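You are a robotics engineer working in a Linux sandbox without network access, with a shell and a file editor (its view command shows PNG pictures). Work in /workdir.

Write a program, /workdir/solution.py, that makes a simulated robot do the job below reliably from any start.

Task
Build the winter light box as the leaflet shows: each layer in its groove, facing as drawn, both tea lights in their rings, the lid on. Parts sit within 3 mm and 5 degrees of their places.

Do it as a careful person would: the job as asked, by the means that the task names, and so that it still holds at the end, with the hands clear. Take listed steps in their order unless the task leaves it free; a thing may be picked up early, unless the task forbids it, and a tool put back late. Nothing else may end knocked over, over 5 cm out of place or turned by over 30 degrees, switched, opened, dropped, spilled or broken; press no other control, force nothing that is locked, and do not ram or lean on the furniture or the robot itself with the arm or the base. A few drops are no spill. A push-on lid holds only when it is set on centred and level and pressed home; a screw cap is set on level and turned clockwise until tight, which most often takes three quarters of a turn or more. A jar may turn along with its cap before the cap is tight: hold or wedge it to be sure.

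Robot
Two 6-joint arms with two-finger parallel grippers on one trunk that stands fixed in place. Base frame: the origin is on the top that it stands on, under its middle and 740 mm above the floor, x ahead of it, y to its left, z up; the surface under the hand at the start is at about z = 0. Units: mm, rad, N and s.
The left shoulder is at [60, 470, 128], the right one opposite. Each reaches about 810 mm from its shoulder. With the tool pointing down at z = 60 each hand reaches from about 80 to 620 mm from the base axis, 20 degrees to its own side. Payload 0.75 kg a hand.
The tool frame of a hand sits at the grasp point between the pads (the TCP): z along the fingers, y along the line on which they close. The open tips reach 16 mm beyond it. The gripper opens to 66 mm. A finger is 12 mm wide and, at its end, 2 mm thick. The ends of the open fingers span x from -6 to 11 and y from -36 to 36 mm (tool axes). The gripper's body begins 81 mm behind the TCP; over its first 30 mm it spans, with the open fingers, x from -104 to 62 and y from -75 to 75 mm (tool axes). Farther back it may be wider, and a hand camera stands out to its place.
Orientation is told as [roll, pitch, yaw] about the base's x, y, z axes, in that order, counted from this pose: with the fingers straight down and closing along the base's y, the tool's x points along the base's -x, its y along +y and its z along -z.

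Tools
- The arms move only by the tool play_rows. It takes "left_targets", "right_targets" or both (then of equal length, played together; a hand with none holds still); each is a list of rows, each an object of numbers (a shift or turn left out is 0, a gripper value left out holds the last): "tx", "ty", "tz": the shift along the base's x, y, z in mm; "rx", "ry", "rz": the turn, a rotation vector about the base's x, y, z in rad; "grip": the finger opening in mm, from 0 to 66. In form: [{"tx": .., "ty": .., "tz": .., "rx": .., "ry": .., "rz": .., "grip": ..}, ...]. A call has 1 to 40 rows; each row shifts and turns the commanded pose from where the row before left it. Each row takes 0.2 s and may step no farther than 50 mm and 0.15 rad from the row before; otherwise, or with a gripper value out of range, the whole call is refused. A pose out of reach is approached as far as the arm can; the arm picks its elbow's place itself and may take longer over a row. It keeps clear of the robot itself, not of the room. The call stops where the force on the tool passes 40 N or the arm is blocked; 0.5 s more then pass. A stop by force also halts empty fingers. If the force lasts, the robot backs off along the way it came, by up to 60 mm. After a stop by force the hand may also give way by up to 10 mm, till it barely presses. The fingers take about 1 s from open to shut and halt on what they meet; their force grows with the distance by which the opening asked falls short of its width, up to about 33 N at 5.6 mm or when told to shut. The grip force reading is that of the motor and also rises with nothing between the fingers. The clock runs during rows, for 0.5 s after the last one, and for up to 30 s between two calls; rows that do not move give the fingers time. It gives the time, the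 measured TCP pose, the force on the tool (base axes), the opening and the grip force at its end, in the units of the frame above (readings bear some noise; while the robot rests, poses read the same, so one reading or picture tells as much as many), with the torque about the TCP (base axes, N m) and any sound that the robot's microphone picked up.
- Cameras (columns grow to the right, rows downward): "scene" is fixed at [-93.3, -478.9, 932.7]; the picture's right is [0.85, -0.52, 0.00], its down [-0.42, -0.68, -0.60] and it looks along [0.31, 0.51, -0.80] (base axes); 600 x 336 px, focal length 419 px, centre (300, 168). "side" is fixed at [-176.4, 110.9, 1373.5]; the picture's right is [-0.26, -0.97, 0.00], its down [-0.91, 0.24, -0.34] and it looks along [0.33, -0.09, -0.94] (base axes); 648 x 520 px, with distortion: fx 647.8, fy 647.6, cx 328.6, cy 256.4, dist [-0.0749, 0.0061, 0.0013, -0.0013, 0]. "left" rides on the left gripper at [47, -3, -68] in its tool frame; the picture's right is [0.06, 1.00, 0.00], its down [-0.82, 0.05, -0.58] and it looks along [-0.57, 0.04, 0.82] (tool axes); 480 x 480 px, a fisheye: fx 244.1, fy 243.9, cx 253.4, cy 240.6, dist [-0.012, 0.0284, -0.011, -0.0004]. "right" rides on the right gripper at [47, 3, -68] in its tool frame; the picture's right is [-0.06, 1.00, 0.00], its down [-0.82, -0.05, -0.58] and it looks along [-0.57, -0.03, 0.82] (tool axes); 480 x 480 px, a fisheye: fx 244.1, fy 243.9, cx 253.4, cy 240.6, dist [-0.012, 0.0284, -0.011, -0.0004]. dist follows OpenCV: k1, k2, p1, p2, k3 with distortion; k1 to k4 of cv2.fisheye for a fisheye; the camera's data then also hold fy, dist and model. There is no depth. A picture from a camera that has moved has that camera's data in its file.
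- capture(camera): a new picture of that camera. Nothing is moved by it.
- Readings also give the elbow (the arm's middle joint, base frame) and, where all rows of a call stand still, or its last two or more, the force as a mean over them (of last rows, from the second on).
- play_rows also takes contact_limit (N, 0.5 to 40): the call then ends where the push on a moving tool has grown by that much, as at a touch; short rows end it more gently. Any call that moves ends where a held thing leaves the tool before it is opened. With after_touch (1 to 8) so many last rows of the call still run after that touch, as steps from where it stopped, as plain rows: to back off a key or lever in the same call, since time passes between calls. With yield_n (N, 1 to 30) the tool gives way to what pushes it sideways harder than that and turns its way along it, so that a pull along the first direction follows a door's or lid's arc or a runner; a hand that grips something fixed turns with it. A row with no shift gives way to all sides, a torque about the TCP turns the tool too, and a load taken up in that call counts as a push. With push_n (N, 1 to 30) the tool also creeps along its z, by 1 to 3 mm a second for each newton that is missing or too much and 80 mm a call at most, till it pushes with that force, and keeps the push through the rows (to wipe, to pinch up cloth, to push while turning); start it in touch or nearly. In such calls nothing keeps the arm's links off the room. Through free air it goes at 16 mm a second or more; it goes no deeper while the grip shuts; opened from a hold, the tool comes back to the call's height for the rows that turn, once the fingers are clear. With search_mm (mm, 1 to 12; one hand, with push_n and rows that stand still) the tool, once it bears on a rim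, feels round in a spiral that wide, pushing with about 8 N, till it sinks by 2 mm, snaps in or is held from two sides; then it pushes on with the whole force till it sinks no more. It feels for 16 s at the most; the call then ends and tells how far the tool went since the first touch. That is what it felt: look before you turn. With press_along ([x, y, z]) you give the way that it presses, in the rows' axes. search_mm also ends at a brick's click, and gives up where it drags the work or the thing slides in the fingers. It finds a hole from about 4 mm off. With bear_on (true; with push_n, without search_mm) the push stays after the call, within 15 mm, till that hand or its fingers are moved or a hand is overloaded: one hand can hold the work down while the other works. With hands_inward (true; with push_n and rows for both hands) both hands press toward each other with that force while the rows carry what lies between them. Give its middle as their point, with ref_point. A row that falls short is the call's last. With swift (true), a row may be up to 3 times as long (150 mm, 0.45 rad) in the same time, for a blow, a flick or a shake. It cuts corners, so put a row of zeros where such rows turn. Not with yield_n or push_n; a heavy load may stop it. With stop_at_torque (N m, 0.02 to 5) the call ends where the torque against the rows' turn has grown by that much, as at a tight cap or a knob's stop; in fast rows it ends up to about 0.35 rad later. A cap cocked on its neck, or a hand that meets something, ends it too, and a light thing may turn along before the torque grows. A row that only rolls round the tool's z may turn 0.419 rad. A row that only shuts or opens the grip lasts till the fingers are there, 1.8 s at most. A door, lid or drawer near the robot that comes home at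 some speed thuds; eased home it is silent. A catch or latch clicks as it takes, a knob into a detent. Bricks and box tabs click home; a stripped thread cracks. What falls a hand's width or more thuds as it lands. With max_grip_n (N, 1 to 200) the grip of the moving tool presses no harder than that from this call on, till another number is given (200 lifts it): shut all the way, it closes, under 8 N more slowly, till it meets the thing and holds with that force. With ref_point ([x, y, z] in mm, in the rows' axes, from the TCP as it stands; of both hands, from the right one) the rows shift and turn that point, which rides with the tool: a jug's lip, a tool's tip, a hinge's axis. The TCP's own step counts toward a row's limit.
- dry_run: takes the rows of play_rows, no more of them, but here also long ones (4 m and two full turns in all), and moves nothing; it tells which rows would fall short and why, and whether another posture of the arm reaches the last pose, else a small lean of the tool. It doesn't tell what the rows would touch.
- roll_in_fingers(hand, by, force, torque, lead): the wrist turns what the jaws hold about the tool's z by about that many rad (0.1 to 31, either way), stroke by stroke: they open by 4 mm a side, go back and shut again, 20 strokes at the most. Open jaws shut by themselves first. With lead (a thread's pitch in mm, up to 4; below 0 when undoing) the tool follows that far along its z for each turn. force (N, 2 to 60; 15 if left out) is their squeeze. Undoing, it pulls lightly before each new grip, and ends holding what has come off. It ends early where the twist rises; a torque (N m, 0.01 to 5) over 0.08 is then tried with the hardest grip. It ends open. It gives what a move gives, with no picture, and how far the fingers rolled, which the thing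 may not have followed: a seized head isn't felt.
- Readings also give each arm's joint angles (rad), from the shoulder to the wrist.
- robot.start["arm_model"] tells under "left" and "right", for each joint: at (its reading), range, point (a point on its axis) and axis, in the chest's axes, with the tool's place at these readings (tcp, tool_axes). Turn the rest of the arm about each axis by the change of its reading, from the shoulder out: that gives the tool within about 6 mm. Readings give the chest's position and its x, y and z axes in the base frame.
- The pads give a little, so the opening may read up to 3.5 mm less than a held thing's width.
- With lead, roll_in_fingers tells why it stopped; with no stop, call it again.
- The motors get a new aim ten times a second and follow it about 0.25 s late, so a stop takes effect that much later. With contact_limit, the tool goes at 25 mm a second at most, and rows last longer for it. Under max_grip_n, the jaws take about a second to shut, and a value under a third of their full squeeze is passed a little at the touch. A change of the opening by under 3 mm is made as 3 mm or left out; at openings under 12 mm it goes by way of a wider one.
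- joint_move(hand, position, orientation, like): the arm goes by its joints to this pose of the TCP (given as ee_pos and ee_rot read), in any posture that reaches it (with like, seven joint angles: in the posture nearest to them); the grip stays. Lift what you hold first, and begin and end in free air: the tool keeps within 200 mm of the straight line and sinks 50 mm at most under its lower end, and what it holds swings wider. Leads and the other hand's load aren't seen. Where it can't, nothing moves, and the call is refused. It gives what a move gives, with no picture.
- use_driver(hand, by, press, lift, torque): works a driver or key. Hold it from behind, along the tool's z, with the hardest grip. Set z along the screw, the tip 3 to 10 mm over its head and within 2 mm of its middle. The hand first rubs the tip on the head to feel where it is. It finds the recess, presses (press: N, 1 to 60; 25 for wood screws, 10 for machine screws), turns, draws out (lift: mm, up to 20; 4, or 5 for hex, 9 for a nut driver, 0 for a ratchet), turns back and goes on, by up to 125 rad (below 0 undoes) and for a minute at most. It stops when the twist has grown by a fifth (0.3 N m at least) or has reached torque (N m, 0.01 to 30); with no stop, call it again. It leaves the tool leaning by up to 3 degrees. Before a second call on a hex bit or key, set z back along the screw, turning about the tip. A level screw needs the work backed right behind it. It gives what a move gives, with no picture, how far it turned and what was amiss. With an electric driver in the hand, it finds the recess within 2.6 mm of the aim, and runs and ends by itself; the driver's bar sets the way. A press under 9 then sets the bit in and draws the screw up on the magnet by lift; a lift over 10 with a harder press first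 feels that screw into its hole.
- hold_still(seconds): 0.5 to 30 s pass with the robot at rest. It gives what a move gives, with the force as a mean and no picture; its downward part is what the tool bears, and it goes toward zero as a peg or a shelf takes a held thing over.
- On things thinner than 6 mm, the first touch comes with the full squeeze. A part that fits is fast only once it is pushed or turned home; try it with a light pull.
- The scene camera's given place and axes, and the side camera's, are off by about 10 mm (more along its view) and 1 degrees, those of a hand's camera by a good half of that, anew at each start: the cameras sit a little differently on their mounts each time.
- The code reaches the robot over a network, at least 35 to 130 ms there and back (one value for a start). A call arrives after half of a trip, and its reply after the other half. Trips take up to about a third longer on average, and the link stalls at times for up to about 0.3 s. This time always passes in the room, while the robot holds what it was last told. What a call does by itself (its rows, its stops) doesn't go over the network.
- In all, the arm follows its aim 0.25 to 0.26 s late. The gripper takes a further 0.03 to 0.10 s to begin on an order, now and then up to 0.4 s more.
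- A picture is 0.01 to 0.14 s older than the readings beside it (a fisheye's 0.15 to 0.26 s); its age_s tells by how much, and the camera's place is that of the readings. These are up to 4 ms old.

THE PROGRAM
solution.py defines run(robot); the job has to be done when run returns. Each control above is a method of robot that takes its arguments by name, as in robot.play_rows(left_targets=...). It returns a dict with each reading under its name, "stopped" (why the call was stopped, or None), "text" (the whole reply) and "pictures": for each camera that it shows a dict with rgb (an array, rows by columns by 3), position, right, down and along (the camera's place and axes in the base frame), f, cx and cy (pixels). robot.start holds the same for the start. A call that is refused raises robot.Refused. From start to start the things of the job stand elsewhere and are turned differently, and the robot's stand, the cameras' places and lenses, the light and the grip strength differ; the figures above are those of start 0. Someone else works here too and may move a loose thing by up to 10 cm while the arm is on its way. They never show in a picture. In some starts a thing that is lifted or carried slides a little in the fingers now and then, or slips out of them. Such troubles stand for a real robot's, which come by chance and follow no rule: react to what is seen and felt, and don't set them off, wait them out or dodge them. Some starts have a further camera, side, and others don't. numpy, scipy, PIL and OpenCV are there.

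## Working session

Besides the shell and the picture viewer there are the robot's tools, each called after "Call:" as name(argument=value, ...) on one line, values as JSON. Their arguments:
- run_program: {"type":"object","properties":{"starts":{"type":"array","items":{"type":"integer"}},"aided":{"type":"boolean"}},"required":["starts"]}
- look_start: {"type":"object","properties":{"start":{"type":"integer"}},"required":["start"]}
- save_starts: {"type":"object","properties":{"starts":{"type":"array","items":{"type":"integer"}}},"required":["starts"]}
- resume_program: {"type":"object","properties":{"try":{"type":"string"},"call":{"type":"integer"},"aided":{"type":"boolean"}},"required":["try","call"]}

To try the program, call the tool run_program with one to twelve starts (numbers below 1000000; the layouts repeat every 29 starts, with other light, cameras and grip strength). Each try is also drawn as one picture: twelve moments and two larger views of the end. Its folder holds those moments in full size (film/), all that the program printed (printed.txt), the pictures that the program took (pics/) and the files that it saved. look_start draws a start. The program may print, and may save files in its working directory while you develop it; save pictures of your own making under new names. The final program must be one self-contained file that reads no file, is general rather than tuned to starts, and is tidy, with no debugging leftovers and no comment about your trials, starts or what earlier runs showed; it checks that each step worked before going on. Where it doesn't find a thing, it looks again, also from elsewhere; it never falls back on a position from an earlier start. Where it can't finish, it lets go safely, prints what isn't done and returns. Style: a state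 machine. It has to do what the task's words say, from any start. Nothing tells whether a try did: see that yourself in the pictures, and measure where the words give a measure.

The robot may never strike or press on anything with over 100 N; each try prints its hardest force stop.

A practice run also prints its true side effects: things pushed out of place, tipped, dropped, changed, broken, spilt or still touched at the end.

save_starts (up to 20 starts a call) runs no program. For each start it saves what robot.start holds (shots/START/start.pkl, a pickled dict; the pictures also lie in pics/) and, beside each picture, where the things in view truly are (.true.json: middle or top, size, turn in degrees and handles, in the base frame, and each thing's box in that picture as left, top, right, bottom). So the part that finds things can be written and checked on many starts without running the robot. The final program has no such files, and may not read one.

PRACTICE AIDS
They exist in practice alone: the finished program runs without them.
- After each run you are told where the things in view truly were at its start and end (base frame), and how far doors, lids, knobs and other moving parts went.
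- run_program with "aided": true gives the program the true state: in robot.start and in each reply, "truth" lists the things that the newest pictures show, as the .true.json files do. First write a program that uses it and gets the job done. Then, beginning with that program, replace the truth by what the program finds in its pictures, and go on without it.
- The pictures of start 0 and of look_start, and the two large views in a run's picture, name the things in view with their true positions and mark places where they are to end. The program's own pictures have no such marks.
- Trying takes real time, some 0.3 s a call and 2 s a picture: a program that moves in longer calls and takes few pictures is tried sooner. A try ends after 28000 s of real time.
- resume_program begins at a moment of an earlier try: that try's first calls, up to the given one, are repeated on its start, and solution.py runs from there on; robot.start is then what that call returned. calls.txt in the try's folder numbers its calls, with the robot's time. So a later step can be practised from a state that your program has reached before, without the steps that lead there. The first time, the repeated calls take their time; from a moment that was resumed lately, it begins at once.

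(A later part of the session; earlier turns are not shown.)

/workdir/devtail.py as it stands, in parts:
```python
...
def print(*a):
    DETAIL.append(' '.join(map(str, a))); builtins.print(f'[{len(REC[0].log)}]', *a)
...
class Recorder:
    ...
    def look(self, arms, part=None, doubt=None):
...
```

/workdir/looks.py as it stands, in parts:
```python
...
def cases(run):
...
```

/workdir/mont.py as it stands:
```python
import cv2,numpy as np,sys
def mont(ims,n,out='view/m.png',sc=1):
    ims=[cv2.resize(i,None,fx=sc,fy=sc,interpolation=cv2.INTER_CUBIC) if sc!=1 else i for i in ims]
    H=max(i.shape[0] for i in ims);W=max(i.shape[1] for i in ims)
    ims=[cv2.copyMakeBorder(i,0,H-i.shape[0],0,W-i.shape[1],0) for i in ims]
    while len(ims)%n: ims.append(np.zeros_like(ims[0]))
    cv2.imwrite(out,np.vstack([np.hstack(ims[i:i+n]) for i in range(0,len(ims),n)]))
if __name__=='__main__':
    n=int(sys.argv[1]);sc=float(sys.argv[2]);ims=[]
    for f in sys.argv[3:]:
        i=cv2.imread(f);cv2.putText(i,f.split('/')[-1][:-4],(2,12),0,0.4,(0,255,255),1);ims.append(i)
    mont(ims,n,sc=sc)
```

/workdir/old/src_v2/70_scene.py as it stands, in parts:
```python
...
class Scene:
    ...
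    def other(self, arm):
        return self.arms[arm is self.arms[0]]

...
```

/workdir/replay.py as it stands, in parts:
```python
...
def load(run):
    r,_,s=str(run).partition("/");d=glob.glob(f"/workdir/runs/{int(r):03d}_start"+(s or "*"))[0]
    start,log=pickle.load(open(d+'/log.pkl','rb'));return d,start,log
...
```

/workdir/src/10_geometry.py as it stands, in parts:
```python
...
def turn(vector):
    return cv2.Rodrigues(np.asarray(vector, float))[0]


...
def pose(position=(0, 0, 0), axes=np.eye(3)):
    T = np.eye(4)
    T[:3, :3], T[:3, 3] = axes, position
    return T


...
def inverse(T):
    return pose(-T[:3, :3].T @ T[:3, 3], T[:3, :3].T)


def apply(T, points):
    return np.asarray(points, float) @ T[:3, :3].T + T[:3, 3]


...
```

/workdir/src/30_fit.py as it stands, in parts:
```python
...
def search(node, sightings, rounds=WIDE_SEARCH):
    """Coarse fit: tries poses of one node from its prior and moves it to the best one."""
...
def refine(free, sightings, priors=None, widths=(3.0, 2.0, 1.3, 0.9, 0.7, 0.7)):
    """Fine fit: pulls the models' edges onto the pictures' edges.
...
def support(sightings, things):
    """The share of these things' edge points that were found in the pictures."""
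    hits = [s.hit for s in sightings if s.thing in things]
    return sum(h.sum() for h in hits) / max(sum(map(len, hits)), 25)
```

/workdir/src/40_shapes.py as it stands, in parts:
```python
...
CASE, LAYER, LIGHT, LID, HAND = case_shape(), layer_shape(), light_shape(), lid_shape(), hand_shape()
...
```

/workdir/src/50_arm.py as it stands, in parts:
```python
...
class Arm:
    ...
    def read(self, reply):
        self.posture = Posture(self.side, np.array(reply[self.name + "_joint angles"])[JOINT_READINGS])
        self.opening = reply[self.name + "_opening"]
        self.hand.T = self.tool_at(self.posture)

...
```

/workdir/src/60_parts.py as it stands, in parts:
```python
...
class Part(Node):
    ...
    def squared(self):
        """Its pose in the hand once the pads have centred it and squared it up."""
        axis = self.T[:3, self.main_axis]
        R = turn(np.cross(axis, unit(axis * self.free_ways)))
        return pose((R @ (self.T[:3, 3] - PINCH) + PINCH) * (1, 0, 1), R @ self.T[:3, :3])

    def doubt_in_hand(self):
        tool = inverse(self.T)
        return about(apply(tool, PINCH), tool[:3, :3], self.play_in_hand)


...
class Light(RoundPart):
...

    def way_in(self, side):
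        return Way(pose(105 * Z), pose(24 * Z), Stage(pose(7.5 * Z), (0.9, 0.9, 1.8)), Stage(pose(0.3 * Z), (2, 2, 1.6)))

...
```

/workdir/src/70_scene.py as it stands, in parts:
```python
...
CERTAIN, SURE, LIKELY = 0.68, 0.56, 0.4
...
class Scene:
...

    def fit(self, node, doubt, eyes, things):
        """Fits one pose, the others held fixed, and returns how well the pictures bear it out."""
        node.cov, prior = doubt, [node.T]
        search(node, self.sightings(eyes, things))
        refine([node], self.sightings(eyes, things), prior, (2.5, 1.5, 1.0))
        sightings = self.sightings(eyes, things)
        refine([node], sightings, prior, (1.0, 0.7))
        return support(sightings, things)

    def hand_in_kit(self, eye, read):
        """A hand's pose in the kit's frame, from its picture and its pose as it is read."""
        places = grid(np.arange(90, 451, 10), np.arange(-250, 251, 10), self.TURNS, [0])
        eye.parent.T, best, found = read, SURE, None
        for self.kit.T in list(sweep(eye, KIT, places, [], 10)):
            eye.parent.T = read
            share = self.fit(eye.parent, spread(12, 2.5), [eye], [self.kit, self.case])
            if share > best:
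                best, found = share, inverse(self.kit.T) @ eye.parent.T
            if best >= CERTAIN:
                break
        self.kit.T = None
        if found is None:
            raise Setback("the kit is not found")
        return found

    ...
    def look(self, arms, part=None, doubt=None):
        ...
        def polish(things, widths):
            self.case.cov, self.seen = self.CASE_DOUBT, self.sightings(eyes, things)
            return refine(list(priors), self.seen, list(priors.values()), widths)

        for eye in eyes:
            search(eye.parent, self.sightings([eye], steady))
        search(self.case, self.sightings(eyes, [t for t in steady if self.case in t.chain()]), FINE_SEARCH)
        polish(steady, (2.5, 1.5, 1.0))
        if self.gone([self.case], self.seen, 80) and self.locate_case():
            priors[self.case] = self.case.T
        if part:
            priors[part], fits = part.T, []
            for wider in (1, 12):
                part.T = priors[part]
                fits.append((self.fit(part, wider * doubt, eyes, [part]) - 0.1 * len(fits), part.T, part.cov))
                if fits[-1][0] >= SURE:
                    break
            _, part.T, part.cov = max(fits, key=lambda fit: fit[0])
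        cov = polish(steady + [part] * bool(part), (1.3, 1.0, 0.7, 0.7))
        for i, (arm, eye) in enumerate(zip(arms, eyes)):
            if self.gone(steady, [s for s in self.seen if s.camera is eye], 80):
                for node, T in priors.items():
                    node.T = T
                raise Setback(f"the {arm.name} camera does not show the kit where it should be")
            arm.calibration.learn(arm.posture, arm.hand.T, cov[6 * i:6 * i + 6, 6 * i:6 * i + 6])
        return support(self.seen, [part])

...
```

```bash
cd /workdir && cat src/50_arm.py src/75_plan.py devtail.py build.py
```

```text
# ---------------------------------------------------------------------------
# Moving an arm
# ---------------------------------------------------------------------------
JOINT_READING_NOISE = 0.0006
SAG = np.array([0.0, 0.0028, 0.0028, 0.004, 0.004, 0.0])
FRICTION = np.array([0.004, 0.002, 0.003, 0.002, 0.002, 0.002])
FRICTION_UNDER_LOAD = np.array([0.0, 0.0012, 0.001, 0.0, 0.0, 0.0])
BRISK, CALM, GENTLE = 34.0, 14.0, 4.0
WIDE_OPEN, EMPTY = 66.0, 0.7


class Calibration:
    """Learns from pictures how far the true tool lies from the one that is read.

    A Gaussian process: offsets of the joints and of the shoulder, give under the arm's weight,
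    and a rest that varies smoothly with the posture."""
    JOINTS = np.array([0.015, 0.02, 0.02, 0.04, 0.04, 0.04])
    BASE = np.array([8.0, 8.0, 3.0, 0.005, 0.005, 0.02])
    REST = spread(1.3, 0.2)

    def __init__(self):
        self.samples = []
        self.last_miss = np.zeros(6)

    def features(self, posture):
        slopes, back = posture.slopes(), posture.tool[:3, :3].T
        lever = np.cross(np.eye(3), posture.tool[:3, 3] - 250 * X).T
        base = np.block([[back, back @ lever], [np.zeros((3, 3)), back]])
        return np.hstack([slopes * self.JOINTS, slopes * posture.weight_torques() * 0.002, base * self.BASE])

    def nearness(self, q, width=0.55):
        return np.exp(-0.5 * (((self.q - q) / width) ** 2).sum(-1))

    def reading_noise(self, posture):
        slopes = posture.slopes() * JOINT_READING_NOISE
        return slopes @ slopes.T + spread(0.2, 0.03)

    def learn(self, posture, T, cov):
        error = offset(posture.tool, T)
        self.samples = [s for s in self.samples if np.abs(s[0] - posture.q).max() > 0.04][-59:]
        self.samples.append((posture.q, error, self.features(posture), cov + self.reading_noise(posture)))
        self.q, errors, features, noise = map(np.array, zip(*self.samples))
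        self.F = np.vstack(features)
        self.K = np.linalg.inv(self.F @ self.F.T + np.kron(self.nearness(self.q[:, None]), self.REST) + block_diag(*noise))
        self.weights = self.K @ errors.ravel()
        self.last_miss = np.zeros(6)
        self.last_miss = error - self.error(posture)

    def error(self, posture):
        if not self.samples:
            return np.zeros(6)
        return (self.features(posture) @ (self.F.T @ self.weights)
                + self.REST @ (self.nearness(posture.q) @ self.weights.reshape(-1, 6))
                + self.last_miss * self.nearness(posture.q, 0.25)[-1])

    def doubt(self, posture):
        F = self.features(posture)
        cov = F @ F.T + self.REST
        if self.samples:
            shared = F @ self.F.T + np.kron(self.nearness(posture.q), self.REST)
            cov = cov - shared @ self.K @ shared.T
        return 1.5 * cov + self.reading_noise(posture) + spread(0.8, 0.15)


class Arm:
    """One arm with its hand and camera. Poses given to it are true poses, not readings."""

    def __init__(self, robot, name):
        self.robot, self.name, self.side = robot, name, 1 if name == "left" else -1
        self.calibration = Calibration()
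        self.hand = Node(np.eye(4), shape=HAND)
        self.partner = self.held = None
        self.read(robot.start)
        self.aim, self.slack = self.posture.q, np.zeros(6)
        self.gains = np.ones(3)
        self.lens = Picture(robot.start["pictures"][name], self.gains)
        self.mount = self.stated_mount = inverse(self.hand.T) @ self.lens.stated

    def read(self, reply):
        self.posture = Posture(self.side, np.array(reply[self.name + "_joint angles"])[JOINT_READINGS])
        self.opening = reply[self.name + "_opening"]
        self.hand.T = self.tool_at(self.posture)

    def tool_at(self, posture):
        return nudged(posture.tool, self.calibration.error(posture))

    def joints_for(self, T, margin=0.0):
        """The joint readings at which the tool is truly at T, or None."""
        error = self.calibration.error(self.posture)
        for passes in (2, 1, 0):
            q = joints_for(self.side, T @ inverse(nudged(np.eye(4), error)), 0.0 if passes else margin)
            if q is None or not passes:
                return q
            error = self.calibration.error(Posture(self.side, q))

    def play(self, rows, **options):
        for first in range(0, len(rows), 40):
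            reply = self.robot.play_rows(**{self.name + "_targets": rows[first:first + 40]}, **options)
            self.read(reply)
            self.partner.read(reply)
            if reply["stopped"] or "out of reach" in reply["text"]:
                self.aim, self.slack = self.posture.q, np.zeros(6)
                raise Setback(f"the {self.name} arm stopped: {reply['stopped'] or 'out of reach'}")

    def command_for(self, q, slack):
        """The command that holds the joints at q against their weight, and their friction."""
        load = Posture(self.side, q).weight_torques()
        friction = FRICTION + FRICTION_UNDER_LOAD * np.abs(load)
        return Posture(self.side, q - SAG * load + friction * slack).tool, friction

    def follow(self, path, pace, **options):
        """Moves along a list of joint angles, easing in and out, at most `pace` mm a row.

        The slack tells where each joint stands in the band that its friction leaves it."""
        path = np.vstack([self.posture.q, path])
        tools = [Posture(self.side, q).tool for q in path]
        way = np.cumsum([0.0] + [effort(a, b) + 1e-6 for a, b in zip(tools, tools[1:])])
        time = np.linspace(0, 1, math.ceil(1.5 * way[-1] / pace) + 2)[1:]
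        lag = self.aim - path[0]
        lag -= np.clip(lag, -1.5 * JOINT_READING_NOISE, 1.5 * JOINT_READING_NOISE)
        slack = np.clip(self.slack + lag / self.command_for(path[0], 0)[1], -1, 1)
        rows, last, command = [], path[0], self.command_for(path[0], slack)[0]
        for at in way[-1] * time * time * (3 - 2 * time):
            q = np.array([np.interp(at, way, joint) for joint in path.T])
            slack, last = np.clip(slack + (q - last) / 0.0004, -1, 1), q
            before, command = command, self.command_for(q, slack)[0]
            step = np.r_[command[:3, 3] - before[:3, 3], turn_vector(command[:3, :3] @ before[:3, :3].T)]
            parts = math.ceil(effort(before, command) / 36 + 1e-6)
            rows += [dict(zip(("tx", "ty", "tz", "rx", "ry", "rz"), (step / parts).tolist()))] * parts
        self.aim, self.slack = last, slack
        self.play(rows + [{}], **options)
        if effort(self.posture.tool, tools[-1]) > 25:
            raise Setback(f"the {self.name} arm fell short")

    def swing(self, q):
        self.follow(np.linspace(self.posture.q, q, 16)[1:], BRISK)

    def line_to(self, T):
        """The joint angles along the straight line to T, or None if the arm cannot follow it."""
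        count = math.ceil(effort(self.hand.T, T) / 12 + 1e-6)
        delta = offset(self.hand.T, T)
        path = [self.joints_for(nudged(self.hand.T, delta * (i + 1) / count)) for i in range(count)]
        if any(q is None for q in path) or np.abs(np.diff([self.posture.q] + path, axis=0)).max() > 0.5:
            return None
        return path

    def glide(self, T, pace=CALM, **options):
        """Moves the tool to T in a straight line."""
        path = self.line_to(T)
        if path is None:
            raise Setback(f"the {self.name} arm cannot reach there")
        self.follow(path, pace, **options)

    def settle(self, T, within):
        """Glides to T, and again while the readings show that the tool is not there."""
        for _ in range(4):
            self.glide(T, CALM if effort(self.hand.T, T) > 20 else GENTLE)
            if math.dist(self.hand.T[:3, 3], T[:3, 3]) < within:
                break

    def rise(self, height, pace=CALM):
        """Goes straight up by this much, or as far as the arm can."""
        for step in np.arange(height, 1, -10):
            path = self.line_to(raised(self.hand.T, step))
            if path:
                self.follow(path, pace)
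                break

    def grip(self, opening):
        if abs(opening - self.opening) > 1:
            self.play([{"grip": float(opening)}, {}, {}])

    def shut(self, force):
        self.play([{"grip": 0.0}, {}, {}], max_grip_n=force)

    def capture(self):
        return Picture(self.robot.capture(camera=self.name)["pictures"][self.name], self.gains)

    def balance(self, seen, colour):
        """Sets the camera's gains so that what was seen in one colour will show in the other."""
        self.gains = np.clip(self.gains * colour / (seen + 1e-3), 0.2, 8)

    def find_mount(self):
        """Finds where the camera really sits from how it sees the fingers, half and wide open."""
        mount = Node(self.stated_mount, spread(5, 0.6))
        views = []
        for opening in (24.0, WIDE_OPEN):
            self.grip(opening)
            picture = self.capture()
            self.balance(picture.rgb.mean((0, 1)), AVERAGE_RGB)
            views.append((Node(np.eye(4), picture=picture, parent=mount), Node(np.eye(4), shape=finger_shape(self.opening))))
        search(mount, [Sighting(*view) for view in views])
        sightings = [Sighting(*view) for view in views]
        refine([mount], sightings, [self.stated_mount])
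        if support(sightings, [fingers for _, fingers in views]) < 0.6:
            raise Setback(f"the {self.name} camera does not show its fingers")
        self.mount = mount.T

    def eye(self):
        """Takes a picture, with the fingers masked out, as a node that rides on the hand."""
        picture = self.capture()
        mask = np.zeros_like(picture.usable)
        for hull in finger_hulls(self.opening):
            uv = picture.project(apply(inverse(self.mount), hull))
            cv2.fillConvexPoly(mask, cv2.convexHull(np.rint(uv).astype(np.int32)), 1)
        picture.usable[cv2.dilate(mask, np.ones((5, 5), np.uint8)) > 0] = 0
        self.hand.cov = self.calibration.doubt(self.posture)
        if self.opening > WIDE_OPEN - 5:
            self.lens = picture
        return Node(self.mount, picture=picture, parent=self.hand)

    def limbs(self, posture):
        """The hand, the upper arm and the forearm in this posture."""
        joints, across = posture.joints, posture.axes[1]
        return [Node(self.tool_at(posture), shape=HAND)] + [
            Node(pose(a, np.c_[np.cross(across, unit(b - a)), across, unit(b - a)]), shape=LINK)
            for a, b in ((joints[1], joints[2]), (joints[2], joints[4]))]

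    def bulk(self, posture):
        """The limbs and a box around the fingers."""
        fingers = np.vstack(finger_hulls(self.opening))
        return self.limbs(posture) + [Node(self.tool_at(posture), shape=boxes_shape((fingers.min(0), fingers.max(0))))]
# ---------------------------------------------------------------------------
# Choosing grasps, routes and places to watch from
# ---------------------------------------------------------------------------
DETOURS = [(0, 0), (0, 50), (0, 110), (0, 180), (70, 110), (140, 150)]


class Obstacles:
    """All that one arm has to keep clear of; `tools` are the poses that the other hand will take."""

    def __init__(self, scene, arm, ignore=None, tools=None):
        other = arm.partner
        joints = [other.posture.q] if tools is None else [other.joints_for(tool) for tool in tools]
        nodes = [scene.trunk] + [n for q in joints if q is not None for n in other.bulk(Posture(other.side, q))]
        nodes += [t for t in scene.things() if t is not ignore and t is not arm.held]
        nodes += [scene.leaflet, scene.walls] if scene.things() else []
        into = np.array([inverse(n.world) for n in nodes for _ in n.shape.boxes])
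        boxes = np.vstack([n.shape.boxes for n in nodes])
        self.axes = into[:, :3, :3].reshape(-1, 3).T
        self.shift = (into[:, :3, 3] - boxes.mean(1)).ravel()
        self.half = (boxes[:, 1] - boxes[:, 0]) / 2
        self.arm = arm

    def distances(self, points):
        gaps = np.abs(points @ self.axes + self.shift).reshape(len(points), -1, 3) - self.half
        return np.linalg.norm(np.maximum(gaps, 0), axis=2).min(1)

    def clearance(self, posture, tool, body):
        """The room that is left around the elbow, the forearm and the body (points that ride on the tool)."""
        hand = apply(tool, body)
        forearm = np.linspace(posture.joints[2], posture.joints[4], 9)
        distances = self.distances(np.vstack([forearm, hand]))
        above_table = np.minimum(hand[:len(HAND.points), 2].min() - BOARD_TOP, hand[:, 2].min() + 12)
        return min(distances[0] - 75, distances[:9].min() - 40, distances[9:].min(), above_table)

    def cost(self, tools, body, room=1.0):
        """How awkward these poses of the tool are; infinite if one is out of reach or too tight."""
        total = 0.0
        for tool in tools:
            q = self.arm.joints_for(tool, 0.06)
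            if q is None or q[4] < 0.3:
                return math.inf
            posture = Posture(self.arm.side, q)
            clearance = self.clearance(posture, tool, body)
            if clearance < room or math.dist(posture.joints[4][:2], posture.joints[0][:2]) < 125:
                return math.inf
            from_own_base = np.linalg.norm(apply(tool, body) - posture.joints[0] + 58 * Z, axis=1).min()
            total += (40 / min(clearance, 22) + 0.4 * max(0.0, 135 - from_own_base) + 10 * max(0.0, 0.95 - q[2])
                      + 10 * max(0.0, q[2] - 2.7) + 0.7 * abs(q[3]) + 0.4 * abs(q[5]))
        return total / len(tools)


def hand_points(opening, held=None):
    """Points on the hand, on its fingers, and between them or on what they hold, in the tool's axes."""
    between = grid((-2, 7.8), np.linspace(-opening / 2, opening / 2, 2 + int(opening / 2.5)), [17.7])
    return np.vstack([HAND.points, *finger_hulls(opening), apply(held.T, held.shape.points[::4]) if held else between])


class Plan:
    """Which arm takes a part, how it holds it, and by which way it brings it to a seat in `frame`."""

    def __init__(self, cost, arm=None, grasp=None, opening=None, frame=None, seat=None, way=None):
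        self.cost, self.arm, self.grasp, self.opening = cost, arm, grasp, opening
        self.frame, self.seat, self.way = frame, seat, way
        self.setbacks = 0

    def target(self, T):
        return self.frame.world @ self.seat @ T


class Planner:
    """Chooses how the arms go about the work without touching anything else."""

    def __init__(self, scene):
        self.scene = scene

    def transfer(self, part, start, frame, seat, tight, failed):
        """The best plan to bring the part from `start` to a seat in the frame; a tight one asks for less room."""
        opening, room = (part.release_width + 1, 1.0) if tight else (part.open_width, part.room)
        open_body, shut_body = hand_points(opening), hand_points(part.release_width - 4)
        best = Plan(math.inf)
        for arm in self.scene.arms:
            obstacles, known, picks = Obstacles(self.scene, arm, part, tools=[]), {}, []
            way = part.way_in(arm.side) if frame is self.scene.case else part.way_down()
            for grasp, cost in part.grasps(arm.side):
                cost += sum(3 for plan in failed if plan.arm is arm and effort(plan.grasp, grasp) < 30)
                picks.append((cost + obstacles.cost([start @ grasp, raised(start @ grasp, part.lift)], open_body, room / 2), grasp))
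            for pick_cost, grasp in sorted(picks, key=lambda pick: pick[0]):
                for yaw in part.turns if pick_cost < best.cost else ():
                    turned = seat @ flat_pose(0, 0, math.radians(yaw))
                    tools = [frame.world @ turned @ T @ grasp for T in (way.stages[-1].T, way.near, way.over)]
                    key = np.rint(tools[0] * 50).astype(int).tobytes()
                    if key not in known:
                        known[key] = obstacles.cost(tools, shut_body, room)
                    if pick_cost + known[key] < best.cost:
                        best = Plan(pick_cost + known[key], arm, grasp, opening, frame, turned, way)
        return best

    def plan(self, part, failed):
        """A plan to bring the part to its seat or, failing that, to a free spot from where it can go on."""
        scene = self.scene
        obstacles = Obstacles(scene, scene.arms[0], part, tools=[])
        spots = [spot for spot in part.stopovers
                 if obstacles.distances(apply(scene.kit.T @ spot, part.shape.points)).min() > 8]
        for tight in (False, True):
            plan = self.transfer(part, part.world, scene.case, part.seat, tight, failed)
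            for spot in spots:
                if not plan.arm and self.transfer(part, scene.kit.T @ spot, scene.case, part.seat, False, []).arm:
                    plan = self.transfer(part, part.world, scene.kit, spot, tight, failed)
            if plan.arm:
                return plan
        raise Setback(f"there is no way to take the {part.name} to its place")

    def route(self, arm, tool):
        """The clearest of a few routes to a pose (direct, higher or farther ahead), or None."""
        start, goal = arm.posture.q, arm.joints_for(tool)
        if goal is None:
            return None
        if np.abs(goal - start).max() < 0.015:
            return []
        obstacles, body = Obstacles(self.scene, arm), hand_points(arm.opening, arm.held)

        def above(q, ahead, height):
            higher = joints_for(arm.side, pose((ahead, 0, height)) @ Posture(arm.side, q).tool, 0.08)
            return q - np.array([0, height / 450, 0, 0, 0, 0]) if higher is None else higher

        def leg_cost(a, b, touch_cost=1e5):
            count = math.ceil(np.abs((b - a) * (500, 500, 400, 250, 250, 120)).max() / 18)
            postures = [Posture(arm.side, q) for q in np.linspace(a, b, count + 1)[1:]]
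            clearances = np.array([obstacles.clearance(p, arm.tool_at(p), body) for p in postures])
            return count + (np.maximum(30 - clearances, 0) ** 2).sum() / 10 + touch_cost * (clearances < 1).sum()

        ups = [(q, leg_cost(start, q, 1e3)) for q in (above(start, *detour) for detour in DETOURS)]
        downs = [(q, leg_cost(q, goal)) for q in (above(goal, *detour) for detour in DETOURS)]
        least, route = 1e5, None
        for (up, up_cost), (down, down_cost) in sorted([(u, d) for u in ups for d in downs], key=lambda r: r[0][1] + r[1][1]):
            if up_cost + down_cost < least and (cost := up_cost + down_cost + leg_cost(up, down)) < least:
                least, route = cost, (up, down, goal)
        return route and [q for before, q in zip((start, *route), route) if np.abs(q - before).max() > 0.005]

    def travel(self, arm, *tools):
        """Brings the tool to the first of these poses to which there is a clear route."""
        for tool in tools:
            route = self.route(arm, tool)
            if route is not None:
                for q in route:
                    arm.swing(q)
                return
        raise Setback(f"there is no clear route for the {arm.name} arm")

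    def park(self, arm):
        rest = pose((290, 430 * arm.side, 270), tool_axes(0, 0))
        if effort(arm.hand.T, rest) > 40:
            self.travel(arm, rest)

    def watch_poses(self, worker, tools):
        """The few poses from which the other hand's camera adds most to what the worker's own camera tells."""
        scene, part, watcher = self.scene, worker.held, worker.partner
        obstacles, body = Obstacles(scene, watcher, tools=tools), hand_points(WIDE_OPEN)
        focus = apply(part.world, part.marks).mean(0) - 15 * Z
        thing = Node(part.world, shape=part.shape)

        def information(arm, tool):
            eye = Node(tool @ arm.mount, picture=arm.lens)
            others = [n for n in scene.blockers(arm.hand) if n is not part] + [thing]
            total = block_diag(np.linalg.inv(spread(3, 0.5)), np.zeros((6, 6)))
            for seen in (thing, scene.case):
                _, normal, J = Sighting(eye, seen, others).linearise([eye, thing])
                rows = np.einsum("ni,nij->nj", normal, J)
                total += rows.T @ rows / 4
            return total[6:, 6:] - total[6:, :6] @ np.linalg.solve(total[:6, :6], total[:6, 6:])

        known = information(worker, worker.hand.T) / 4 + np.linalg.inv(spread(4, 3))
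        slopes = point_slopes(thing, apply(thing.T, part.marks))
        choices = []
        for yaw, tilt, distance in grid(range(-180, 180, 20), (25, 40, 55), (170, 215, 265)):
            axes = tool_axes(yaw, tilt)
            tool = pose(focus - axes @ (watcher.mount[:3, 3] + distance * unit(np.array([-0.12, 0, 1]))), axes)
            awkward = obstacles.cost([tool], body, room=28)
            if awkward < 8:
                cov = np.linalg.inv(known + information(watcher, tool))
                choices.append((np.einsum("nij,jk,nik->", slopes, cov, slopes) * (1 + 0.15 * awkward), tool))
        return [tool for _, tool in sorted(choices, key=lambda choice: choice[0])[:5]]


# ======== development only ========
import pickle, time as _time, traceback, builtins
np.set_printoptions(precision=2, suppress=True, linewidth=220)
DETAIL = []
def note(*a): DETAIL.append(' '.join(map(str, a))); ECHO[0] and builtins.print(*a)
def print(*a):
    DETAIL.append(' '.join(map(str, a))); builtins.print(f'[{len(REC[0].log)}]', *a)
ECHO, REC, HOOK = [False], [None], [None]
def deg(d): return np.r_[d[:3], np.degrees(d[3:])]
class Recorder:
    def __init__(s, robot):
        s.r = robot; s.start = robot.start; s.Refused = robot.Refused; s.log = []; s.t = 0; s.said = set()
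    def __getattr__(s, name):
        def call(**kw):
            o = getattr(s.r, name)(**kw)
            keep = dict(o)
            if o.get('pictures'):
                keep['pictures'] = {c: {**p, 'rgb': cv2.imencode('.png', np.asarray(p['rgb'], np.uint8))[1]} for c, p in o['pictures'].items()}
            s.log.append((name, kw, keep)); s.t = o.get('time_s', s.t)
            for line in o['text'].split('\n'):
                if line and not line.startswith(('time_s', 'left_', 'right_', 'chest', 'left joints', 'right joints', 'taken', 'truth')) and line not in s.said: s.said.add(line) if 'so far' in line else 0; print('>>', line[:200])
            return o
        return call
def _wrap_look(f):
    def look(self, arms, part=None, doubt=None):
        t0 = _time.process_time(); before = [a.hand.T for a in arms]; pT = part.T if part else None
        try: return f(self, arms, part, doubt)
        finally:
            n = len(REC[0].log)
            out = f'   look#{n}'
            for arm, e, b in zip(arms, self.eyes, before):
                S = [s for s in self.seen if s.camera is e]
                g = lambda th: '%.2f/%d' % (support(S, th), sum(len(s.hit) for s in S if s.thing in th))
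                d = deg(offset(b, arm.hand.T))
                out += f' | {arm.name[0]} {np.linalg.norm(d[:3]):.1f},{np.linalg.norm(d[3:]):.1f} k{g([self.kit])} c{g([self.case])} p{g([part])}'
            c = self.case.T
            out += f' | c {c[0,3]:.1f} {c[1,3]:.1f} {math.degrees(yaw_of(c)):.1f}'
            if part and pT is not None and part.T is not None: out += ' dp ' + ' '.join('%.1f' % v for v in deg(offset(pT, part.T)))
            note(out)
            if HOOK[0]: HOOK[0](self, n, part)
    return look
Scene.look = _wrap_look(Scene.look)
def _wrap_find(f):
    def find(self, part):
        r = f(self, part); note('   find', part.name, r and part.world[:3, 3].round(1)); return r
    return find
Scene.find = _wrap_find(Scene.find)
def _wrap_seated(f):
    def seated(self, part):
        T = part.world if part.T is not None and part.parent is self.kit else None
        r = f(self, part)
        if T is not None:
            d = deg(offset(self.case.world @ part.seat, T))
            if np.linalg.norm(d[:3]) < 30: note('   SITS', part.name, r, d.round(1))
        return r
    return seated
Scene.seated = _wrap_seated(Scene.seated)
def _wrap_state(name, f):
    def g(self):
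        if name != 'choose': note(f'== {name} {self.part.name if self.part else ""} call {len(REC[0].log)} t={REC[0].t} open {[a.opening for a in self.arms]}')
        r = f(self)
        if name == 'approach' and self.plan:
            T = self.plan.target(self.plan.grasp)
            note('   plan', self.plan.arm.name, 'cost %.1f' % self.plan.cost, 'seat', self.plan.seat[:3, 3], 'tool z', T[:3, 2], 'x', T[:3, 0])
        return r
    return g
for _s in State:
    if hasattr(Builder, _s.name.lower()): setattr(Builder, _s.name.lower(), _wrap_state(_s.name.lower(), getattr(Builder, _s.name.lower())))
def _wrap_step(f):
    def step_to(self, stage):
        r = f(self, stage)
        note('      stage z %.1f' % stage.T[2, 3], 'miss', ' '.join(str(v.round(1)) for v in self.miss(stage.T)), 'OK' if r else '')
        return r
    return step_to
Builder.step_to = _wrap_step(Builder.step_to)
_run = run
def run(robot):
    rec = REC[0] = Recorder(robot); ECHO[0] = type(robot).__name__ == 'Replay'
    try: _run(rec)
    except Exception: print(traceback.format_exc())
    print('cpu %.0f t %.0f' % (_time.process_time(), rec.t))
    if not ECHO[0]:
        pickle.dump((robot.start, rec.log), open('log.pkl', 'wb')); open('detail.txt', 'w').write('\n'.join(DETAIL) + '\n')
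import glob,sys
s='\n\n'.join(open(f).read() for f in sorted(glob.glob('/workdir/src/*.py')))
if 'final' not in sys.argv: s+=open('/workdir/devtail.py').read()
for a in sys.argv[1:]:
    if a.endswith('.py'): s+='\n'+open(a).read()
open('/workdir/solution.py','w').write(s);compile(s,'solution.py','exec');print(len(s.split('\n')),'lines')
```

```bash
cd /workdir && cp -r src old/src_v6 && cat > t38.py <<'EOF'
"""all held-layer looks with the current src: offsets of the corners off the pads' plane, and support"""
from looks import *
tag=sys.argv[1];res={}
for run in sys.argv[2:]:
    for c,setup in cases(run):
        if c['part'] is None or not 2<=c['part']<=8 or c['parts'][c['part']][1] not in('left','right'): continue
        sc,arms,part,doubt=setup();prior=part.T
        try: s0=sc.look(arms,part,doubt)
        except Setback: continue
        b=apply(inverse(prior)@part.T,[[0,63,-46],[0,-63,-46],[0,0,46]])[:,0]
        res[run,c['n']]=(part.name[:2],len(arms),s0,b,apply(inverse(sc.case.world)@part.world,part.marks))
pickle.dump(res,open(f'/tmp/t38_{tag}.pkl','wb'))
EOF
python build.py && cat dev.py && (time python t38.py old_a 22/1118 22/1107 22/1113 & python t38.py old_b 22/1103 22/1127 22/1115; wait)
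```

```text
1805 lines
import os;os.environ["OPENBLAS_NUM_THREADS"]=os.environ["OMP_NUM_THREADS"]="1"
import glob,pickle,sys,time,json
for _f in sorted(glob.glob('/workdir/src/*.py')): exec(compile(open(_f).read(),_f,'exec'))
from mont import mont
np.set_printoptions(precision=2,suppress=True,linewidth=200)
def draw(cam,sights,sc=2,crop=None,gain=1.2):
    im=cv2.resize(np.clip(cam.picture.rgb[:,:,::-1]*gain,0,255).astype(np.uint8),None,fx=sc,fy=sc,interpolation=cv2.INTER_CUBIC)
    for s in sights:
        if s.camera is not cam or not len(s.points): continue
        uv,n,_=s.linearise([])
        hit=getattr(s,'hit',np.ones(len(uv),bool))
        for (u,v),k in zip((uv+.5)*sc-.5,hit): cv2.circle(im,(int(round(u*4)),int(round(v*4))),4,(0,255,0) if k else (255,0,255),-1,cv2.LINE_AA,2)
    if crop: im=im[crop[1]*sc:crop[3]*sc,crop[0]*sc:crop[2]*sc]
    return im
def deg(d): return np.r_[d[:3],np.degrees(d[3:])]
real	1m37.651s
user	1m35.320s
sys	0m0.640s
```

```bash
cd /workdir && python - <<'EOF'
p='src/70_scene.py';s=open(p).read()
old=s[s.index('    def fit(self, node, doubt, eyes, things):'):s.index('    def hand_in_kit')]
new='''    def fit_finely(self, node, prior, eyes, things, widths):
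        """Fits one pose that is nearly right, and returns how well the pictures bear it out."""
        refine([node], self.sightings(eyes, things), [prior], widths)
        sightings = self.sightings(eyes, things)
        refine([node], sightings, [prior], (1.0, 0.7))
        return support(sightings, things)

    def fit(self, node, doubt, eyes, things):
        """Fits one pose, the others held fixed, and returns how well the pictures bear it out."""
        node.cov, prior = doubt, node.T
        search(node, self.sightings(eyes, things))
        return self.fit_finely(node, prior, eyes, things, (2.5, 1.5, 1.0))

    def fit_part(self, part, doubt):
        """Fits a part to the last pictures: near its pose, then more widely, then from poses that look alike."""
        prior, fits = part.T, []
        for wider, handicap in ((1, 0), (12, 0.1)):
            part.T = prior
            fits.append((self.fit(part, wider * doubt, self.eyes, [part]) - handicap, part.T, part.cov))
            if fits[-1][0] >= SURE:
                break
        _, part.T, _ = max(fits, key=lambda fit: fit[0])
        for part.T in part.lookalikes():
            part.cov = doubt
            fits.append((self.fit_finely(part, prior, self.eyes, [part], (1.5, 1.0)), part.T, doubt))
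        _, part.T, part.cov = max(fits, key=lambda fit: fit[0])

'''
s=s.replace(old,new)
old=s[s.index('            priors[part], fits = part.T, []'):s.index('        cov = polish(steady + [part]')]
s=s.replace(old,'''            priors[part] = part.T
            self.fit_part(part, doubt)
''')
open(p,'w').write(s)
p='src/60_parts.py';s=open(p).read()
s=s.replace('''    def doubt_in_hand(self):
        tool''','''    def lookalikes(self):
        """Poses near its own that a fit may mistake for it."""
        return []

    def doubt_in_hand(self):
        tool''')
s=s.replace('''    def way_in(self, side):
        """The near corner''','''    def lookalikes(self):
        """In the fingers it may lean a little, so that the edges of one face pass for those of the other."""
        leanings = [pose(40 * Z, turn(Y * math.radians(lean))) @ pose(-40 * Z) for lean in (-1, 0, 1)]
        return [self.squared() @ leaning for leaning in leanings] if self.parent.shape is HAND else []

    def way_in(self, side):
        """The near corner''')
open(p,'w').write(s)
EOF
python build.py; (time python t38.py new_a 22/1118 22/1107 22/1113 & python t38.py new_b 22/1103 22/1127 22/1115; wait)
cat > t39.py <<'EOF'
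import pickle,numpy as np,sys
np.set_printoptions(precision=1,suppress=True,linewidth=200)
L=lambda t:{**pickle.load(open(f'/tmp/t38_{t}_a.pkl','rb')),**pickle.load(open(f'/tmp/t38_{t}_b.pkl','rb'))}
o,n=L(sys.argv[1]),L(sys.argv[2])
d=[]
for k in o:
    if k in n:
        a,b=o[k],n[k];e=np.abs(a[4]-b[4]).max();d.append((a[2],b[2],e))
        if e>0.6: print(k,a[0],a[1],'%.2f %.2f'%(a[2],b[2]),a[3],b[3],'moved %.1f'%e)
d=np.array(d);print(len(d),d.mean(0).round(3).tolist(),np.percentile(d[:,2],[50,90,99]).tolist())
EOF
python t39.py old new
```

```text
1827 lines
('22/1118', 200) te 2 0.81 0.90 [ 2.2  1.1 -0. ] [ 0.  -1.3  0. ] moved 2.3
('22/1118', 203) te 2 0.81 0.90 [2.1 1.  0. ] [ 0.1 -1.2  0. ] moved 2.3
('22/1118', 206) te 2 0.78 0.89 [ 2.1  1.  -0. ] [ 0.1 -1.2  0. ] moved 2.2
('22/1118', 209) te 2 0.76 0.91 [ 2.1  1.  -0. ] [ 0.4 -1.1 -0. ] moved 2.1
('22/1118', 212) te 2 0.84 0.93 [ 2.2  1.  -0. ] [ 0.3 -1.2 -0. ] moved 2.2
('22/1118', 215) te 2 0.83 0.92 [ 2.2  1.  -0. ] [ 0.6 -0.9 -0. ] moved 1.9
('22/1118', 218) te 2 0.86 0.92 [ 1.6  0.8 -0.1] [ 0.3 -0.8 -0. ] moved 1.6
('22/1118', 302) br 2 0.84 0.90 [ 1.8  1.  -0. ] [ 0.1 -0.9  0.1] moved 1.9
('22/1118', 305) br 2 0.81 0.90 [1.6 0.8 0. ] [ 0.  -1.1  0.1] moved 1.8
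('22/1118', 312) br 2 0.79 0.89 [ 2.3  1.1 -0. ] [ 0.  -1.3  0. ] moved 2.4
('22/1118', 318) br 2 0.75 0.91 [2. 1. 0.] [-0.1 -1.3  0.1] moved 2.2
('22/1118', 324) br 2 0.70 0.90 [2. 1. 0.] [-0.1 -1.2  0.1] moved 2.2
('22/1118', 330) br 2 0.74 0.89 [2. 1. 0.] [-0.  -1.3  0. ] moved 2.3
('22/1118', 336) br 2 0.72 0.90 [2. 1. 0.] [-0.1 -1.3  0. ] moved 2.3
('22/1118', 342) br 2 0.72 0.90 [2.  1.1 0. ] [-0.1 -1.3  0.1] moved 2.3
('22/1118', 352) br 2 0.77 0.91 [2. 1. 0.] [-0.  -1.3  0. ] moved 2.3
('22/1118', 358) br 2 0.77 0.88 [ 2.1  1.  -0. ] [ 0.2 -1.1  0. ] moved 2.1
('22/1118', 361) br 2 0.78 0.91 [ 2.1  1.1 -0. ] [ 0.5 -1.  -0. ] moved 2.0
('22/1118', 364) br 2 0.83 0.89 [1.  0.7 0.1] [-0.  -0.7  0.1] moved 1.4
('22/1118', 372) br 2 0.84 0.89 [ 1.6  0.9 -0. ] [-0.1 -1.   0.1] moved 1.9
('22/1118', 375) br 2 0.75 0.91 [1.4 0.7 0. ] [-0.1 -1.1  0. ] moved 1.8
('22/1118', 378) br 2 0.77 0.91 [1.5 0.8 0. ] [-0.2 -1.2  0.1] moved 2.0
('22/1118', 381) br 2 0.80 0.90 [ 1.6  0.9 -0. ] [ 0.1 -1.   0. ] moved 1.8
('22/1118', 384) br 2 0.76 0.88 [1.9 1.  0. ] [-0.1 -1.2  0. ] moved 2.2
('22/1118', 412) wh 1 0.70 0.82 [ 1.1  0.6 -0.1] [-0.2 -1.   0. ] moved 2.5
('22/1118', 415) wh 1 0.81 0.90 [1.8 0.8 0. ] [-0.2 -1.2  0.1] moved 2.0
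('22/1118', 418) wh 2 0.75 0.80 [ 1.6  0.7 -0.1] [ 0.2 -0.9 -0.1] moved 1.5
('22/1118', 421) wh 2 0.74 0.80 [ 1.6  0.8 -0.1] [ 0.2 -0.9 -0. ] moved 1.6
('22/1118', 424) wh 2 0.77 0.82 [ 1.6  0.7 -0.1] [ 0.1 -1.  -0. ] moved 1.6
('22/1118', 427) wh 2 0.70 0.83 [ 1.7  0.8 -0.1] [-0.3 -1.4 -0. ] moved 2.2
('22/1118', 431) wh 2 0.73 0.79 [ 1.8  0.8 -0.1] [-0.1 -1.2 -0. ] moved 2.0
('22/1118', 434) wh 2 0.73 0.79 [ 1.7  0.8 -0. ] [ 0.  -1.2 -0.1] moved 1.9
('22/1118', 437) wh 2 0.71 0.79 [ 1.9  0.9 -0. ] [ 0.  -1.2 -0. ] moved 2.0
('22/1118', 440) wh 2 0.77 0.81 [ 2.2  0.8 -0.1] [ 0.6 -0.9 -0.1] moved 1.7
('22/1118', 443) wh 2 0.74 0.77 [ 1.9  0.7 -0.1] [ 0.4 -0.9 -0.1] moved 1.6
('22/1118', 446) wh 2 0.75 0.81 [ 2.5  1.  -0.1] [ 0.2 -1.4 -0.1] moved 2.4
('22/1118', 449) wh 2 0.77 0.83 [ 2.5  1.  -0.1] [ 0.2 -1.4 -0.1] moved 2.5
('22/1118', 452) wh 2 0.78 0.87 [ 2.1  0.9 -0.1] [ 0.2 -1.2 -0.1] moved 2.1
('22/1118', 482) re 1 0.83 0.84 [0.8 0.  0. ] [0.7 0.1 0.1] moved 1.7
('22/1107', 286) gr 1 0.65 0.95 [-1.4 -1.2 -0. ] [ 0.3 -0.1  0. ] moved 4.4
('22/1113', 199) pu 1 0.66 0.94 [ 1.3 -1.1 -0.2] [ 0.2 -0.7  0.1] moved 15.7
('22/1113', 307) gr 1 0.65 0.88 [ 1.1 -2.9 -0.4] [0.6 0.  0.1] moved 4.8
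('22/1113', 467) re 1 0.62 0.93 [ 1.3 -0.9 -0.1] [ 0.5 -0.5  0.1] moved 14.8
('22/1103', 133) pu 1 0.80 0.97 [ 1.1 -0.9 -0.4] [ 0.2 -0.5  0. ] moved 11.7
('22/1103', 235) gr 1 0.61 0.97 [ 0.9 -1.3 -0.1] [ 0.2 -0.1 -0.1] moved 8.5
('22/1103', 281) br 1 0.89 0.88 [-0.5 -1.4 -0.1] [-0.5 -1.3 -0.1] moved 1.2
('22/1103', 321) wh 1 0.49 0.88 [-3.8 -2.  -0.5] [-0.3 -1.1 -0. ] moved 4.3
('22/1103', 342) wh 2 0.81 0.84 [ 1.  -0.3  0.2] [-0.4 -2.2  0.1] moved 1.9
('22/1127', 242) gr 1 0.90 0.94 [0.5 0.  0. ] [ 0.1 -0.6  0. ] moved 1.2
('22/1115', 140) pu 1 0.57 0.92 [ 0.4 -1.6 -0.1] [ 0.2 -0.2  0.1] moved 4.2
359 [0.865, 0.883, 0.443] [0.01392481241906296, 1.854605466484358, 6.377389914991717]
real	1m36.886s
user	1m35.551s
sys	0m0.553s
```

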